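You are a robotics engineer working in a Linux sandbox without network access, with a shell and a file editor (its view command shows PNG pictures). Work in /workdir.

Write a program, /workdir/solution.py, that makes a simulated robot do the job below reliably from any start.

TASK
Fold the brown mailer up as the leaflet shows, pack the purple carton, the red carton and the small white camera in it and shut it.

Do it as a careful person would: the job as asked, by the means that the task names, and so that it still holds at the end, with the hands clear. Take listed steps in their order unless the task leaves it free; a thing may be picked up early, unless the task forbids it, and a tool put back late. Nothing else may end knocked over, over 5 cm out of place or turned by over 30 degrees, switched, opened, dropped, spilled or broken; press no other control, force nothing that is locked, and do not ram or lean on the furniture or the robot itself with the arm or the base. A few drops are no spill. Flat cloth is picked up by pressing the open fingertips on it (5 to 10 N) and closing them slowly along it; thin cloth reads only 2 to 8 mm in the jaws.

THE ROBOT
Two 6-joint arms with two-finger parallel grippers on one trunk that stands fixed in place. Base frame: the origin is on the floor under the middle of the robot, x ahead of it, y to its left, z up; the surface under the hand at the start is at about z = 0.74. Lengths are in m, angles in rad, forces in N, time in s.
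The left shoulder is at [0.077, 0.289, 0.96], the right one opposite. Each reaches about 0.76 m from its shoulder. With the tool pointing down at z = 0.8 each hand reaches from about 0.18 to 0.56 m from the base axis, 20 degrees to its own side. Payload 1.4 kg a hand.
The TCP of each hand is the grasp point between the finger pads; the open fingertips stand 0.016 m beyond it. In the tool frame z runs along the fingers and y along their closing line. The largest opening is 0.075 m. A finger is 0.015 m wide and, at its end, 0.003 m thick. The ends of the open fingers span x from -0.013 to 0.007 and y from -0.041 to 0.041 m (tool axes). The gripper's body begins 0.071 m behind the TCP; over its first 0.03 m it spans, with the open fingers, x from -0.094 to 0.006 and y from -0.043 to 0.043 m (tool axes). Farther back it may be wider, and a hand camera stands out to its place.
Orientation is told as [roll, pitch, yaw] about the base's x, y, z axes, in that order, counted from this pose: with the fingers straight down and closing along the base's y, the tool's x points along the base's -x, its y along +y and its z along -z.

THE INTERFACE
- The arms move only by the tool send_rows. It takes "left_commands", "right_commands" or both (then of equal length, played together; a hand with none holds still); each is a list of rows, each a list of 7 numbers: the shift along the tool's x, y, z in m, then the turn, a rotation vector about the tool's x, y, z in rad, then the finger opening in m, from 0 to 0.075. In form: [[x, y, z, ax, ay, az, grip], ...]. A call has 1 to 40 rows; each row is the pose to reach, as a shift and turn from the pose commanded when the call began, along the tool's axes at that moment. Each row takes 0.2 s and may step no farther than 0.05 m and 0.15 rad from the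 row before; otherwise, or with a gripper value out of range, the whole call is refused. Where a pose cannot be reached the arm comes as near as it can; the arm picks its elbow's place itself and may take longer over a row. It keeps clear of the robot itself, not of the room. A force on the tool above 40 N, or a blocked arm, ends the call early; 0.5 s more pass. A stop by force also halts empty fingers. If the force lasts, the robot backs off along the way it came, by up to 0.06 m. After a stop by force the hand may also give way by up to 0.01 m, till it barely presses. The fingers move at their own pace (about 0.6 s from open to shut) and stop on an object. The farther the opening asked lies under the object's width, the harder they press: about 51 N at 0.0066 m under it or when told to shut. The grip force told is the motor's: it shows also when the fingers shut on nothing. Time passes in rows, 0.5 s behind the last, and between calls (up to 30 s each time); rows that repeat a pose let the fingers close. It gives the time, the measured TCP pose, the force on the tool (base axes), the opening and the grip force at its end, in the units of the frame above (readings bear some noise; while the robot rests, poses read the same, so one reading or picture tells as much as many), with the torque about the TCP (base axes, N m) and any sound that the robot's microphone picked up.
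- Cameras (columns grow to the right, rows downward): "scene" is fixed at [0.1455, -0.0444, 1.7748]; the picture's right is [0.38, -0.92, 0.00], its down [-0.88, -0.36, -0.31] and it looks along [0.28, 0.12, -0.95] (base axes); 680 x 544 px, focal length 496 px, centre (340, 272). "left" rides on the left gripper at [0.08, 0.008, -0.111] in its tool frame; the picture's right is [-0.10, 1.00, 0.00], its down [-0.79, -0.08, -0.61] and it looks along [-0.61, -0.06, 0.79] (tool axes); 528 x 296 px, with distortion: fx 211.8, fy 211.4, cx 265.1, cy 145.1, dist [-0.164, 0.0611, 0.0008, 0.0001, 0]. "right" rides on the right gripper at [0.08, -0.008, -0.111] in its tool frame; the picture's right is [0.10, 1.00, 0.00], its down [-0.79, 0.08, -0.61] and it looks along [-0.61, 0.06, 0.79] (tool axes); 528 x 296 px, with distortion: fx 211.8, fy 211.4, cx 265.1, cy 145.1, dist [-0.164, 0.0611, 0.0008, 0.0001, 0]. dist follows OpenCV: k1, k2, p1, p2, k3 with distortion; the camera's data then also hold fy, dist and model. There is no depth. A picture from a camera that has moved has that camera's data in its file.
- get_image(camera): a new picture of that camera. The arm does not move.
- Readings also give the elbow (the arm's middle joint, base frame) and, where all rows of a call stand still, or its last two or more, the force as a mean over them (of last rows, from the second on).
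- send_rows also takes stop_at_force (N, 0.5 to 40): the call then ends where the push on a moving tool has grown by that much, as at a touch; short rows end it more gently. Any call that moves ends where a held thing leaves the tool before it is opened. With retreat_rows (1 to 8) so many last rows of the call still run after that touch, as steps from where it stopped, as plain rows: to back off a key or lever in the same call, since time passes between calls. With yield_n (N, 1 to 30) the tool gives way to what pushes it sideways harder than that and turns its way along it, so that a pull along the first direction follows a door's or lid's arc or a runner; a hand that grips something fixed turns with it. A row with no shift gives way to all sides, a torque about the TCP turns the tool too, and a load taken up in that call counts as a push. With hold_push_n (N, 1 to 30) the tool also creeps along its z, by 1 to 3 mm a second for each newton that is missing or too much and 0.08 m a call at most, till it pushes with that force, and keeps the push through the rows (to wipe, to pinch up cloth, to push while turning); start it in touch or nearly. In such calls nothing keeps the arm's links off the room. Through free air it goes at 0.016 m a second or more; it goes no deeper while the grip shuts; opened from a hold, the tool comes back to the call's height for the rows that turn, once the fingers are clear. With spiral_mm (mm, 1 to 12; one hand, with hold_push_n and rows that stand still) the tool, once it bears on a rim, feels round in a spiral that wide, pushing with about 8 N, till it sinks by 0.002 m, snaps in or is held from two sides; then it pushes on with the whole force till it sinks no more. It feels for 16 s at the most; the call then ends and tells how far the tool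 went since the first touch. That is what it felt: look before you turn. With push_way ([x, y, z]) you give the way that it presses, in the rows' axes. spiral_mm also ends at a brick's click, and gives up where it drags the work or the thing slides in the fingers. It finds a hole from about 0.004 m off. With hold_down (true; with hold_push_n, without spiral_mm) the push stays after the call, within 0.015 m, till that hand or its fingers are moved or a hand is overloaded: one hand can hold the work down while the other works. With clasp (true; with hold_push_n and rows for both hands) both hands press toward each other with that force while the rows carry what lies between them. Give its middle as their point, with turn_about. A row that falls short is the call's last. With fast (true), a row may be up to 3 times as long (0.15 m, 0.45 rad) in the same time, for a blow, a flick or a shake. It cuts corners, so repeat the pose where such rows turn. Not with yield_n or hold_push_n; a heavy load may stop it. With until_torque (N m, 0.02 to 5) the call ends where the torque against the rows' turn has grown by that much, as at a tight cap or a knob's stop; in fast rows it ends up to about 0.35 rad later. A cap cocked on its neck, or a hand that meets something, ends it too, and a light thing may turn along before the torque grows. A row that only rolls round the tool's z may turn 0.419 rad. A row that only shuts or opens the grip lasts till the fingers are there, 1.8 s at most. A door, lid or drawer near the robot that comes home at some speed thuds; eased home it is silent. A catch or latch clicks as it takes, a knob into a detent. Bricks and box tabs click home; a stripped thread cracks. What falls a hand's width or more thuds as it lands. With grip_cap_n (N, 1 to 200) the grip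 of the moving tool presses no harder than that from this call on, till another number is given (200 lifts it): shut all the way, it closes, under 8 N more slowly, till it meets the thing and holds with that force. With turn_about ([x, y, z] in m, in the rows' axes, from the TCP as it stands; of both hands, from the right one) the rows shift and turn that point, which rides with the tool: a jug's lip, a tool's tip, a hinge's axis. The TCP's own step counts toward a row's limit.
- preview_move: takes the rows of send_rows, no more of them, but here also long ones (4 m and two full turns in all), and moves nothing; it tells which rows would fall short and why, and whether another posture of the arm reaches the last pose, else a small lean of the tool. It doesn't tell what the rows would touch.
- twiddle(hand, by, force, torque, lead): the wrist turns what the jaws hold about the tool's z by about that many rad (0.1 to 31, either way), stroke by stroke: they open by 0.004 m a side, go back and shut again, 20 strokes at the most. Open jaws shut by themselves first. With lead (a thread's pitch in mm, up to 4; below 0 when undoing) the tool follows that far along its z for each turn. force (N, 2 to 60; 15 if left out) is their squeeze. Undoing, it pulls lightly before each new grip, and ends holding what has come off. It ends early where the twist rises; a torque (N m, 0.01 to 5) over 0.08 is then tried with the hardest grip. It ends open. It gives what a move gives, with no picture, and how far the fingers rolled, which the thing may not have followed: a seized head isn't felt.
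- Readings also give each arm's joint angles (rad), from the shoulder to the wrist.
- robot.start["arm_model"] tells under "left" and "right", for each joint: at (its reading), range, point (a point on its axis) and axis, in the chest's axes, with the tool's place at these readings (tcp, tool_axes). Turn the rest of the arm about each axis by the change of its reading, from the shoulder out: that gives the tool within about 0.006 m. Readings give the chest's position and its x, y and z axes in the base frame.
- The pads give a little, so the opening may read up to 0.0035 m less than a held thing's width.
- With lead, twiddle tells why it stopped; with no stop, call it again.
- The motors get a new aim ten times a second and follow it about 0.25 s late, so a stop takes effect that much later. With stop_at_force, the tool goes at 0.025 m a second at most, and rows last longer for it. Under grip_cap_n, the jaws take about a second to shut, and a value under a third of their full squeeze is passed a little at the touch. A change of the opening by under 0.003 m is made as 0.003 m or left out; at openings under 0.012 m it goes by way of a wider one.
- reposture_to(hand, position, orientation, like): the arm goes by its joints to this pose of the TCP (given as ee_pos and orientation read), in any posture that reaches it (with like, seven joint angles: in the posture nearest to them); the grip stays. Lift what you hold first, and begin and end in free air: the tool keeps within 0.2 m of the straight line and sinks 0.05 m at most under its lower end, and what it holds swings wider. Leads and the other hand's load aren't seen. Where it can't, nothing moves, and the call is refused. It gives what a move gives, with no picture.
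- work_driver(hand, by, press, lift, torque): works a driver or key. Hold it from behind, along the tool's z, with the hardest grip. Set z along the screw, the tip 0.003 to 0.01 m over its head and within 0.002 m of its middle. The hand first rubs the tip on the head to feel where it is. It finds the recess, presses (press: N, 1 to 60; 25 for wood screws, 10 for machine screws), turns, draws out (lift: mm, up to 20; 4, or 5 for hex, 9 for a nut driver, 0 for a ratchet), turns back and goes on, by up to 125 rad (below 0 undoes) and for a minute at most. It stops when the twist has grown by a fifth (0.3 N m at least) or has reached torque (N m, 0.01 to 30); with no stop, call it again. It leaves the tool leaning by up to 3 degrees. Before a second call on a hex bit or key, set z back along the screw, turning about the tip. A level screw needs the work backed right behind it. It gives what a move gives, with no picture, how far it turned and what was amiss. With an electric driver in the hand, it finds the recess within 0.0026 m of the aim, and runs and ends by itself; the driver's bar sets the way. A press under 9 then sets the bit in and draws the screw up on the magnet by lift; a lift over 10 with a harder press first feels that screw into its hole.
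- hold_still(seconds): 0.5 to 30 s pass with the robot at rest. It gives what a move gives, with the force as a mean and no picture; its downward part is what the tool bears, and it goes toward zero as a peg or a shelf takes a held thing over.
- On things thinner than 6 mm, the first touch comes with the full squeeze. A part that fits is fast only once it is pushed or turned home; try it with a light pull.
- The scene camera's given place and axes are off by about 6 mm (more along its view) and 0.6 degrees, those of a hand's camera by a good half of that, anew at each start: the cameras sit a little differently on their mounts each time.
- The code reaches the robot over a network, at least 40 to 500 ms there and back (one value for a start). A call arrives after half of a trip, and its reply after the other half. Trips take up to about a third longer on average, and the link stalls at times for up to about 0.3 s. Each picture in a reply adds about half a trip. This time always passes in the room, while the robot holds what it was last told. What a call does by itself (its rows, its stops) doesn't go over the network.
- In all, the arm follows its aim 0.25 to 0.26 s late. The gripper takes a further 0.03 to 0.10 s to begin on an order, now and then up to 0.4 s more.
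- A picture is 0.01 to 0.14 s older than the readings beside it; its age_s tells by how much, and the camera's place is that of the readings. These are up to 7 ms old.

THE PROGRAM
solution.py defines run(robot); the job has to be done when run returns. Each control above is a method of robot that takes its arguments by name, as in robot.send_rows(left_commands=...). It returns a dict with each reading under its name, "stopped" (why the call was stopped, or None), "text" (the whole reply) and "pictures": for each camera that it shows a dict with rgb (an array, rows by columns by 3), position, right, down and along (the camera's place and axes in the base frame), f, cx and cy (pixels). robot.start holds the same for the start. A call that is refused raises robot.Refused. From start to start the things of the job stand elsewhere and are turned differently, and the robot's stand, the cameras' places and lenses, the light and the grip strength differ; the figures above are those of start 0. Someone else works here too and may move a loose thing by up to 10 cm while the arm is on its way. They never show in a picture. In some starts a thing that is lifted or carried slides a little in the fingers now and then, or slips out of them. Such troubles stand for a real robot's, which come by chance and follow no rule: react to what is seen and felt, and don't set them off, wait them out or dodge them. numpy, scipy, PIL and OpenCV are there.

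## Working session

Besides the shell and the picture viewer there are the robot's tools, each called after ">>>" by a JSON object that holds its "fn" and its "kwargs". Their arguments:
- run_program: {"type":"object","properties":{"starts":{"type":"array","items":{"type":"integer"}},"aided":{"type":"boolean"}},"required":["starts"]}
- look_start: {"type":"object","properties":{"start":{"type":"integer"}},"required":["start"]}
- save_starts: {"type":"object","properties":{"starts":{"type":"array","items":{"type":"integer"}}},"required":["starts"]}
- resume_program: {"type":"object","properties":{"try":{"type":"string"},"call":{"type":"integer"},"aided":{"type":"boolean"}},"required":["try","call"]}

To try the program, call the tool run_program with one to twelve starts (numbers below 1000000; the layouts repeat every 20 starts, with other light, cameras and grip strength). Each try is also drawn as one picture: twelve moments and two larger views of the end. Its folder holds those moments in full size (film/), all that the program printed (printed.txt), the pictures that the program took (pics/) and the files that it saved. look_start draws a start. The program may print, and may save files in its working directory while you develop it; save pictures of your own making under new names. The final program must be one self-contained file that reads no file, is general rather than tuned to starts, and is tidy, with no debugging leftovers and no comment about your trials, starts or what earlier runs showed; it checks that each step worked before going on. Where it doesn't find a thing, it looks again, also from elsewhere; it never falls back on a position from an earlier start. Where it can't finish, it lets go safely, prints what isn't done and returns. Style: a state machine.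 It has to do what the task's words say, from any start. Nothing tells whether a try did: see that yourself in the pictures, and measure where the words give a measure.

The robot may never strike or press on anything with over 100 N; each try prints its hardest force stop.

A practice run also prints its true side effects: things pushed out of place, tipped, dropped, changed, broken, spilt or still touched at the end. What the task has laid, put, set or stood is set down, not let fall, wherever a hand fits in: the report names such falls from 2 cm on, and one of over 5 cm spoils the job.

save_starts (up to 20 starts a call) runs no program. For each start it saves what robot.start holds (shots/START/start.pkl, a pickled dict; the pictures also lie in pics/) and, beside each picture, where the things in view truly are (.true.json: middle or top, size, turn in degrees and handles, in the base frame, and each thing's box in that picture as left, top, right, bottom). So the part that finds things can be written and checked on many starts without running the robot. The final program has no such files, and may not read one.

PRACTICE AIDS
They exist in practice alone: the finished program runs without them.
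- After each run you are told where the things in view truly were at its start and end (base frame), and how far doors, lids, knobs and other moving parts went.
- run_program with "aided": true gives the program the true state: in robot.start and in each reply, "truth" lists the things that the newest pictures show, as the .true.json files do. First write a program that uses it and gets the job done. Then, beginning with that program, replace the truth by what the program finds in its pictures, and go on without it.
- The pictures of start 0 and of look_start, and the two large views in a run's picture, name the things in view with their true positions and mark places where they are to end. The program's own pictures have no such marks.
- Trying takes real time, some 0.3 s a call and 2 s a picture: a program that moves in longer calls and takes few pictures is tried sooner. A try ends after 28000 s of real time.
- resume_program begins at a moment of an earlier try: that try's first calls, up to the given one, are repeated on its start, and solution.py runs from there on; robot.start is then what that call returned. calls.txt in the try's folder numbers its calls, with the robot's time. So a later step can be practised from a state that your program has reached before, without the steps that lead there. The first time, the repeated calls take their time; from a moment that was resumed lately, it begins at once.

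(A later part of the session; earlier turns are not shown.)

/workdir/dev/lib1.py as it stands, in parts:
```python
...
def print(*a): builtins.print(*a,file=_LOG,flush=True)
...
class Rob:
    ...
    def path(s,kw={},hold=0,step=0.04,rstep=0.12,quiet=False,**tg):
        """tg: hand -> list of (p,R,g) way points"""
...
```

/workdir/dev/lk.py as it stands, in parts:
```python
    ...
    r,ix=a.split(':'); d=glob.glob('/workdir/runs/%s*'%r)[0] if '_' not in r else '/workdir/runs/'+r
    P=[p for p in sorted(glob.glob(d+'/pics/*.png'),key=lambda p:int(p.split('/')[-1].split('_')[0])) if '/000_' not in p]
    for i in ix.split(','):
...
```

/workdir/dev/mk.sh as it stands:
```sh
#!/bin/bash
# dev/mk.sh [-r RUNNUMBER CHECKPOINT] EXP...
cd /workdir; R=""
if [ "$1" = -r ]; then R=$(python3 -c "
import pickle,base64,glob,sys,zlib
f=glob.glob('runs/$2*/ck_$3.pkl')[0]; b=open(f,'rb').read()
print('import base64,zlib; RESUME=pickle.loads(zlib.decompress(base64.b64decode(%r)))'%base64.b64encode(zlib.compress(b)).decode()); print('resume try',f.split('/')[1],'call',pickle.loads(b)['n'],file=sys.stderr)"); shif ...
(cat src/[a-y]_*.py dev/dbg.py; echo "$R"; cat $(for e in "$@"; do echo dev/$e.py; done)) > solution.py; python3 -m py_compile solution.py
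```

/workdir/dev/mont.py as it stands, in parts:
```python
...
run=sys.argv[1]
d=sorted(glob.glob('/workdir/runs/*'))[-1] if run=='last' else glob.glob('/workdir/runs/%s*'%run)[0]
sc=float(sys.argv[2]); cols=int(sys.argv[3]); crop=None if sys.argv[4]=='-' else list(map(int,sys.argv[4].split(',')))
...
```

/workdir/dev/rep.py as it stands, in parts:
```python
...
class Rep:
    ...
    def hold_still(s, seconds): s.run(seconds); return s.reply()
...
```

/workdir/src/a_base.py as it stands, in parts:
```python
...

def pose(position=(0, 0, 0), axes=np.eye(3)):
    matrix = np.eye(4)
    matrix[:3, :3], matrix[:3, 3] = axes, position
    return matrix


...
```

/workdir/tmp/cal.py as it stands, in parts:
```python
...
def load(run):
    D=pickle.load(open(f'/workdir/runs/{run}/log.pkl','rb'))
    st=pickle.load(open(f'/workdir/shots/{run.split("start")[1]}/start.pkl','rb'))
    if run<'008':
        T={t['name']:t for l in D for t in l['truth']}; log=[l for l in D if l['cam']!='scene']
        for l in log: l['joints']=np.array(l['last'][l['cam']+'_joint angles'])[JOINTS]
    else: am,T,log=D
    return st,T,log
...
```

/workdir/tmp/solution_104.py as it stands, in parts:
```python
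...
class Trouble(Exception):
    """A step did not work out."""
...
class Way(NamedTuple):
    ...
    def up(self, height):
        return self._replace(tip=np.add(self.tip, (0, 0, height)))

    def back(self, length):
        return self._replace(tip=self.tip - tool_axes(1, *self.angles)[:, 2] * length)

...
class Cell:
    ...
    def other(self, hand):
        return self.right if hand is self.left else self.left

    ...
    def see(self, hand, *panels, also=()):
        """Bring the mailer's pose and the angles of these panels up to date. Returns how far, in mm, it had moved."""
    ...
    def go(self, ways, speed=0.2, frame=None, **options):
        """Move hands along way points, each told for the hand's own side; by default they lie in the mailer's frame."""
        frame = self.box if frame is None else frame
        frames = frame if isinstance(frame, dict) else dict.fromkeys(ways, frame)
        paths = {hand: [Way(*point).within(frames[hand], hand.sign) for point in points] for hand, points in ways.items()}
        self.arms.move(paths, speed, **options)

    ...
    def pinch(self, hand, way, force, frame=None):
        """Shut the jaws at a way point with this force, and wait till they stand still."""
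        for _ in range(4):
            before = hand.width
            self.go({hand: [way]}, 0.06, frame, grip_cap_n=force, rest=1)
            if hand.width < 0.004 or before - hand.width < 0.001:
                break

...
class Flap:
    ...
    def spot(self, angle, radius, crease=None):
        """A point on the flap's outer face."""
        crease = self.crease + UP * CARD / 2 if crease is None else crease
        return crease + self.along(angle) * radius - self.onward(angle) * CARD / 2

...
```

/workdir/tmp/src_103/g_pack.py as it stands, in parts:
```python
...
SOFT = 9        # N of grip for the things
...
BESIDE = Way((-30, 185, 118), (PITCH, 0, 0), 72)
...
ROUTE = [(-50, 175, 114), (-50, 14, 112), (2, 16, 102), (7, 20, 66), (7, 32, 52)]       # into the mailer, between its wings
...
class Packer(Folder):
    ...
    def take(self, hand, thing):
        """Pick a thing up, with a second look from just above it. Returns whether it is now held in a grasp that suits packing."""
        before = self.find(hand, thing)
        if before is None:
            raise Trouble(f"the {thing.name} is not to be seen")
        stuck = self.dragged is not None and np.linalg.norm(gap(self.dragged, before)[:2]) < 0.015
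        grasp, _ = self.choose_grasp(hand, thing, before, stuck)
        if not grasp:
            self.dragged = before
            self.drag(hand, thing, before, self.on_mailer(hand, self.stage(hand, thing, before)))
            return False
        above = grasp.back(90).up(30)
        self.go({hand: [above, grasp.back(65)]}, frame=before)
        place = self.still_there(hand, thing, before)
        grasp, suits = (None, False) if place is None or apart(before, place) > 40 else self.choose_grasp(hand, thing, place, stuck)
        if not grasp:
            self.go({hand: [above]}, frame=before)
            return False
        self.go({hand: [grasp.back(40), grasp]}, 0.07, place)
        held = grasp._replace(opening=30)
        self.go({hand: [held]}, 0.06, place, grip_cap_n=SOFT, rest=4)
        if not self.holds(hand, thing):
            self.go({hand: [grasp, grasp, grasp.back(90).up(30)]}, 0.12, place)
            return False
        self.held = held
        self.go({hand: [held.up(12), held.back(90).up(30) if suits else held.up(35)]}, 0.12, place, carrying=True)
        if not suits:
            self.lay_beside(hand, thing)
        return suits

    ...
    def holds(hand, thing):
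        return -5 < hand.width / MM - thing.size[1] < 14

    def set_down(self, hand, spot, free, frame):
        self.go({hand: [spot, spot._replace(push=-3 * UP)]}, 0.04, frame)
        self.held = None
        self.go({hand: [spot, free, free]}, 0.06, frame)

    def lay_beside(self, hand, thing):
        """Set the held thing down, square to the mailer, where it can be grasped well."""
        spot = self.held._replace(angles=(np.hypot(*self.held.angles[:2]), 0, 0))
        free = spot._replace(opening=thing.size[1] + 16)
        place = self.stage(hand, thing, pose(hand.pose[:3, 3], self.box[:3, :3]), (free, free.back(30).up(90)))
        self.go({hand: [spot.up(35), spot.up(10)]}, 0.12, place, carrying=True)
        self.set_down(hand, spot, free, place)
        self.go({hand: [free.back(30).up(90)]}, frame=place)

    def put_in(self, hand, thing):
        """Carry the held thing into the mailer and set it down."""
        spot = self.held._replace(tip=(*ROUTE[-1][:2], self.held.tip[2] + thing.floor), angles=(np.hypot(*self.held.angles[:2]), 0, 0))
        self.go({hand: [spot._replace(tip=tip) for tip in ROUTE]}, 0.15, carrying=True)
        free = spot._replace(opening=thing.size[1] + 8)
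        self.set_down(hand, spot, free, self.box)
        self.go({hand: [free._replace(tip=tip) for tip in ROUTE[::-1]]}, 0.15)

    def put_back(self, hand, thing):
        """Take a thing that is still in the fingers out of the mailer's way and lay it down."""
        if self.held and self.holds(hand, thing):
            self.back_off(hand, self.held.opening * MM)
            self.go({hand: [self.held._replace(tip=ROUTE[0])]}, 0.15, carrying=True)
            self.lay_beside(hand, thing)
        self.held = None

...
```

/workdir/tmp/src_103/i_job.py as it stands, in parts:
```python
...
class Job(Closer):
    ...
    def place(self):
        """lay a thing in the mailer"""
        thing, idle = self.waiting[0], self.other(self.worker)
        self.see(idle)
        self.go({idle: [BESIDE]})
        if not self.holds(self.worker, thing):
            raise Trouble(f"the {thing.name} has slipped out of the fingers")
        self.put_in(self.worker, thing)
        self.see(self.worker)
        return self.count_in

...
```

View /workdir/tmp/a.png

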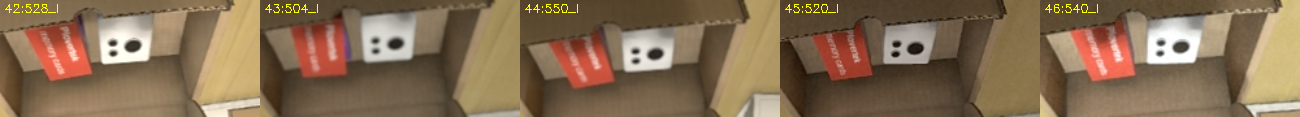

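```bash
cd /workdir && cat > dev/fin.py <<'EOF'
import sys,glob,cv2,json,numpy as np
# views from the front into the open mailer of each try (most purple one, and last one): fin.py RUN...
out=[]
for r in sys.argv[1:]:
  for d in sorted(glob.glob('/workdir/runs/%s*'%r)):
    P=sorted(glob.glob(d+'/pics/*.png'),key=lambda p:int(p.split('/')[-1].split('_')[0]))
    F=[cv2.imread(p)[0:90,175:375] for p in P if json.load(open(p[:-3]+'json'))['along'][2]>-.33 and json.load(open(p[:-3]+'json'))['position'][2]>.96]
    pur=max(F,key=lambda im:((im[...,0]>1.3*im[...,1])&(im[...,0]>50)).sum())
    im=(255*(np.vstack([pur,F[-1]])/255.)**.7).astype(np.uint8)
    cv2.putText(im,d.split('start')[1],(4,84),0,.45,(0,255,255),1); out.append(im)
out+=[out[0]*0]*(-len(out)%5)
cv2.imwrite('/workdir/tmp/a.png',np.vstack([np.hstack(out[i:i+5]) for i in range(0,len(out),5)]))
EOF
python3 dev/fin.py 104; cat > solution.py <<'EOF'
def run(robot):
    def show(r): print(round(r['t'], 1), r['right_ee_pos'], r['right_grip_width'], r['right_finger_force'], r.get('stopped'), r.get('heard'), [t['centre'] for t in r.get('truth') or [] if 'purple' in t['name']])
    show(robot.start)
    for _ in range(3): show(robot.hold_still(seconds=0.5))
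    raise RuntimeError('probe only')
EOF
```

```text
(no output)
```

View /workdir/tmp/a.png

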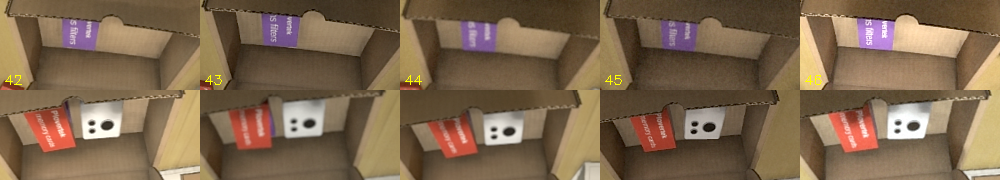

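>>> {"fn": "resume_program", "kwargs": {"try": "104_start44", "call": 403, "aided": true}}

```text
start 44: the program crashed; ended at 706 s after 3 calls; force stops 0; side effects: none; picture: runs/105_start44/film.png
truly, at the start (base frame, m): brown mailer middle [0.253, 0.078, 0.741], turned -94.0 degrees; purple carton middle [0.454, -0.128, 0.748], turned -73.0 degrees; brown mailer inside top [0.257, 0.078, 0.743], turned -94.0 degrees; red carton middle [0.616, -0.132, 0.748], turned -89.0 degrees; small white camera middle [0.466, 0.305, 0.754], turned -89.0 degrees; brown mailer left back ear middle [0.357, 0.199, 0.741], turned to 0.0 degrees (shut 90.0, open 0.0); brown mailer left wall top middle [0.265, 0.256, 0.741], turned to 0.0 degrees (shut 90.0, open 0.0); brown mailer left outer wall middle [0.262, 0.217, 0.741], turned to 0.0 degrees (shut 90.0, open 0.0); brown mailer right back ear middle [0.339, -0.056, 0.741], turned to 0.0 degrees (shut 90.0, open 0.0); brown mailer right wall top middle [0.24, -0.099, 0.741], turned to 0.0 degrees (shut 90.0, open 0.0); brown mailer right inner wall middle [0.238, -0.137, 0.741], turned to 0.0 degrees (shut 90.0, open 0.0); brown mailer left inner wall middle [0.268, 0.294, 0.741], turned to 0.0 degrees (shut 90.0, open 0.0); brown mailer right outer wall middle [0.243, -0.06, 0.741], turned to 0.0 degrees (shut 90.0, open 0.0); travel bottle middle [0.445, -0.22, 0.782], turned -115.0 degrees; brown mailer right lid wing middle [0.437, -0.053, 0.741], turned to 0.0 degrees (shut 90.0, open 0.0); brown mailer left lid wing middle [0.453, 0.183, 0.741], turned to 0.0 degrees (shut 90.0, open 0.0)
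truly, at the end (base frame, m): brown mailer middle [0.403, 0.05, 0.741], turned -90.0 degrees; purple carton middle [0.516, -0.076, 0.748], turned -87.0 degrees; brown mailer inside top [0.407, 0.05, 0.743], turned -90.0 degrees; red carton middle [0.616, -0.132, 0.748], turned -89.0 degrees; small white camera middle [0.502, 0.304, 0.754], turned -91.0 degrees; brown mailer right wall top middle [0.403, -0.05, 0.812], turned to 92.6 degrees (shut 90.0, open 0.0); brown mailer right lid wing middle [0.44, -0.038, 0.873], turned to 98.2 degrees (shut 90.0, open 0.0); brown mailer left wall top middle [0.403, 0.151, 0.812], turned to 91.1 degrees (shut 90.0, open 0.0); brown mailer right outer wall middle [0.403, -0.053, 0.777], turned to 89.6 degrees (shut 90.0, open 0.0); brown mailer left lid wing middle [0.441, 0.138, 0.873], turned to 98.4 degrees (shut 90.0, open 0.0); brown mailer right inner wall middle [0.403, -0.046, 0.777], turned to 86.8 degrees (shut 90.0, open 0.0); brown mailer right front ear middle [0.369, -0.05, 0.775], turned to 89.6 degrees (shut 90.0, open 0.0); brown mailer right back ear middle [0.437, -0.05, 0.776], turned to 89.6 degrees (shut 90.0, open 0.0); brown mailer left outer wall middle [0.403, 0.154, 0.777], turned to 89.6 degrees (shut 90.0, open 0.0); travel bottle middle [0.445, -0.22, 0.782], turned -115.0 degrees; brown mailer left inner wall middle [0.403, 0.147, 0.777], turned to 88.4 degrees (shut 90.0, open 0.0)
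truly, parts that move: brown mailer left back ear turns from 90 (shut) to 0 (open) degrees: 0 at the start, 0 to 172 on the way, 89.6 at the end; brown mailer left wall top turns from 90 (shut) to 0 (open) degrees: 0 at the start, -0.9 to 93.3 on the way, 91.1 at the end; brown mailer left outer wall turns from 90 (shut) to 0 (open) degrees: 0 at the start, -1.2 to 90.6 on the way, 89.6 at the end; brown mailer right back ear turns from 90 (shut) to 0 (open) degrees: 0 at the start, 0 to 172 on the way, 89.6 at the end; brown mailer right wall top turns from 90 (shut) to 0 (open) degrees: 0 at the start, -3 to 97.9 on the way, 92.6 at the end; brown mailer right inner wall turns from 90 (shut) to 0 (open) degrees: 0 at the start, 0 to 100.9 on the way, 86.8 at the end; brown mailer left inner wall turns from 90 (shut) to 0 (open) degrees: 0 at the start, 0 to 120.1 on the way, 88.4 at the end; brown mailer right outer wall turns from 90 (shut) to 0 (open) degrees: 0 at the start, 0 to 90.4 on the way, 89.6 at the end
702.5 [0.4033, -0.1315, 0.8633] 0.03 0.2 None None [[0.516, -0.076, 0.748]]
703.8 [0.4028, -0.1318, 0.8633] 0.03 0.0 None None [[0.516, -0.076, 0.748]]
705.0 [0.4028, -0.1318, 0.8632] 0.03 0.0 None None [[0.516, -0.076, 0.748]]
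706.3 [0.4027, -0.1318, 0.8631] 0.03 0.0 None None [[0.516, -0.076, 0.748]]
Traceback (most recent call last):
  File "solution.py", line 5, in run
    raise RuntimeError('probe only')
RuntimeError: probe only
```

```bash
cd /workdir && python3 - <<'EOF'
import sys
sys.path.insert(0,'dev'); from ed import *
f='src/g_pack.py'
sub(f,'''        self.go({hand: [held]}, 0.06, place, grip_cap_n=SOFT, rest=4)
''','''        self.pinch(hand, held, SOFT, place)
''')
sub(f,'''        self.go({hand: [held.up(12), held.back(90).up(30) if suits else held.up(35)]}, 0.12, place, carrying=True)
''','''        self.carry_along(hand, thing, [held.up(12), held.back(90).up(30) if suits else held.up(35)], 0.12, place)
''')
sub(f,'''    def set_down(self, hand, spot, free, frame):''','''    def carry_along(self, hand, thing, ways, speed, frame):
        """Move with a thing that has to be between the jaws before and after."""
        if self.holds(hand, thing):
            self.go({hand: ways}, speed, frame, carrying=True)
        if not self.holds(hand, thing):
            raise Trouble(f"the {thing.name} has slipped out of the fingers")

    def set_down(self, hand, spot, free, frame):''')
sub(f,'''        self.go({hand: [spot.up(35), spot.up(10)]}, 0.12, place, carrying=True)
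''','''        self.carry_along(hand, thing, [spot.up(35), spot.up(10)], 0.12, place)
''')
sub(f,'''        self.go({hand: [spot._replace(tip=tip) for tip in ROUTE]}, 0.15, carrying=True)
''','''        self.carry_along(hand, thing, [spot._replace(tip=tip) for tip in ROUTE], 0.15, self.box)
''')
sub(f,'''            self.go({hand: [self.held._replace(tip=ROUTE[0])]}, 0.15, carrying=True)
''','''            self.carry_along(hand, thing, [self.held._replace(tip=ROUTE[0])], 0.15, self.box)
''')
f='src/i_job.py'
sub(f,'''        thing, idle = self.waiting[0], self.other(self.worker)
        self.see(idle)
        self.go({idle: [BESIDE]})
        if not self.holds(self.worker, thing):
            raise Trouble(f"the {thing.name} has slipped out of the fingers")
        self.put_in(self.worker, thing)
''','''        idle = self.other(self.worker)
        self.see(idle)
        self.go({idle: [BESIDE]})
        self.put_in(self.worker, self.waiting[0])
''')
EOF
grep -h -E "^    take .* w[0-9]" runs/103*/out.txt | awk '{print}' | grep -E "\[0 0 [69]\]" | grep -oE "\[0 0 [69]\] e\[[^]]*\] w[0-9.]+" | awk '{print $3,$NF}' | paste -sd' '; dev/mk.sh go
```

```text
6] w72.0 6] w47.2 6] w69.0 6] w48.2 6] w69.0 6] w47.0 9] w72.0 9] w53.2 6] w72.1 6] w50.1 6] w70.6 6] w49.6 9] w72.0 9] w53.9 9] w73.5 9] w51.7 6] w68.9 6] w49.3 6] w71.7 6] w48.7 6] w69.4 6] w47.9 9] w72.0 9] w53.8 6] w72.0 6] w51.0 6] w70.6 6] w49.6 9] w72.2 9] w54.0 9] w73.6 9] w52.4 6] w72.3 6] w47.1 6] w72.3 6] w47.1 6] w72.2 6] w47.1 9] w72.3 9] w52.4 6] w71.6 6] w47.1 6] w68.8 6] w49.3 9] w72.2 9] w51.8
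```

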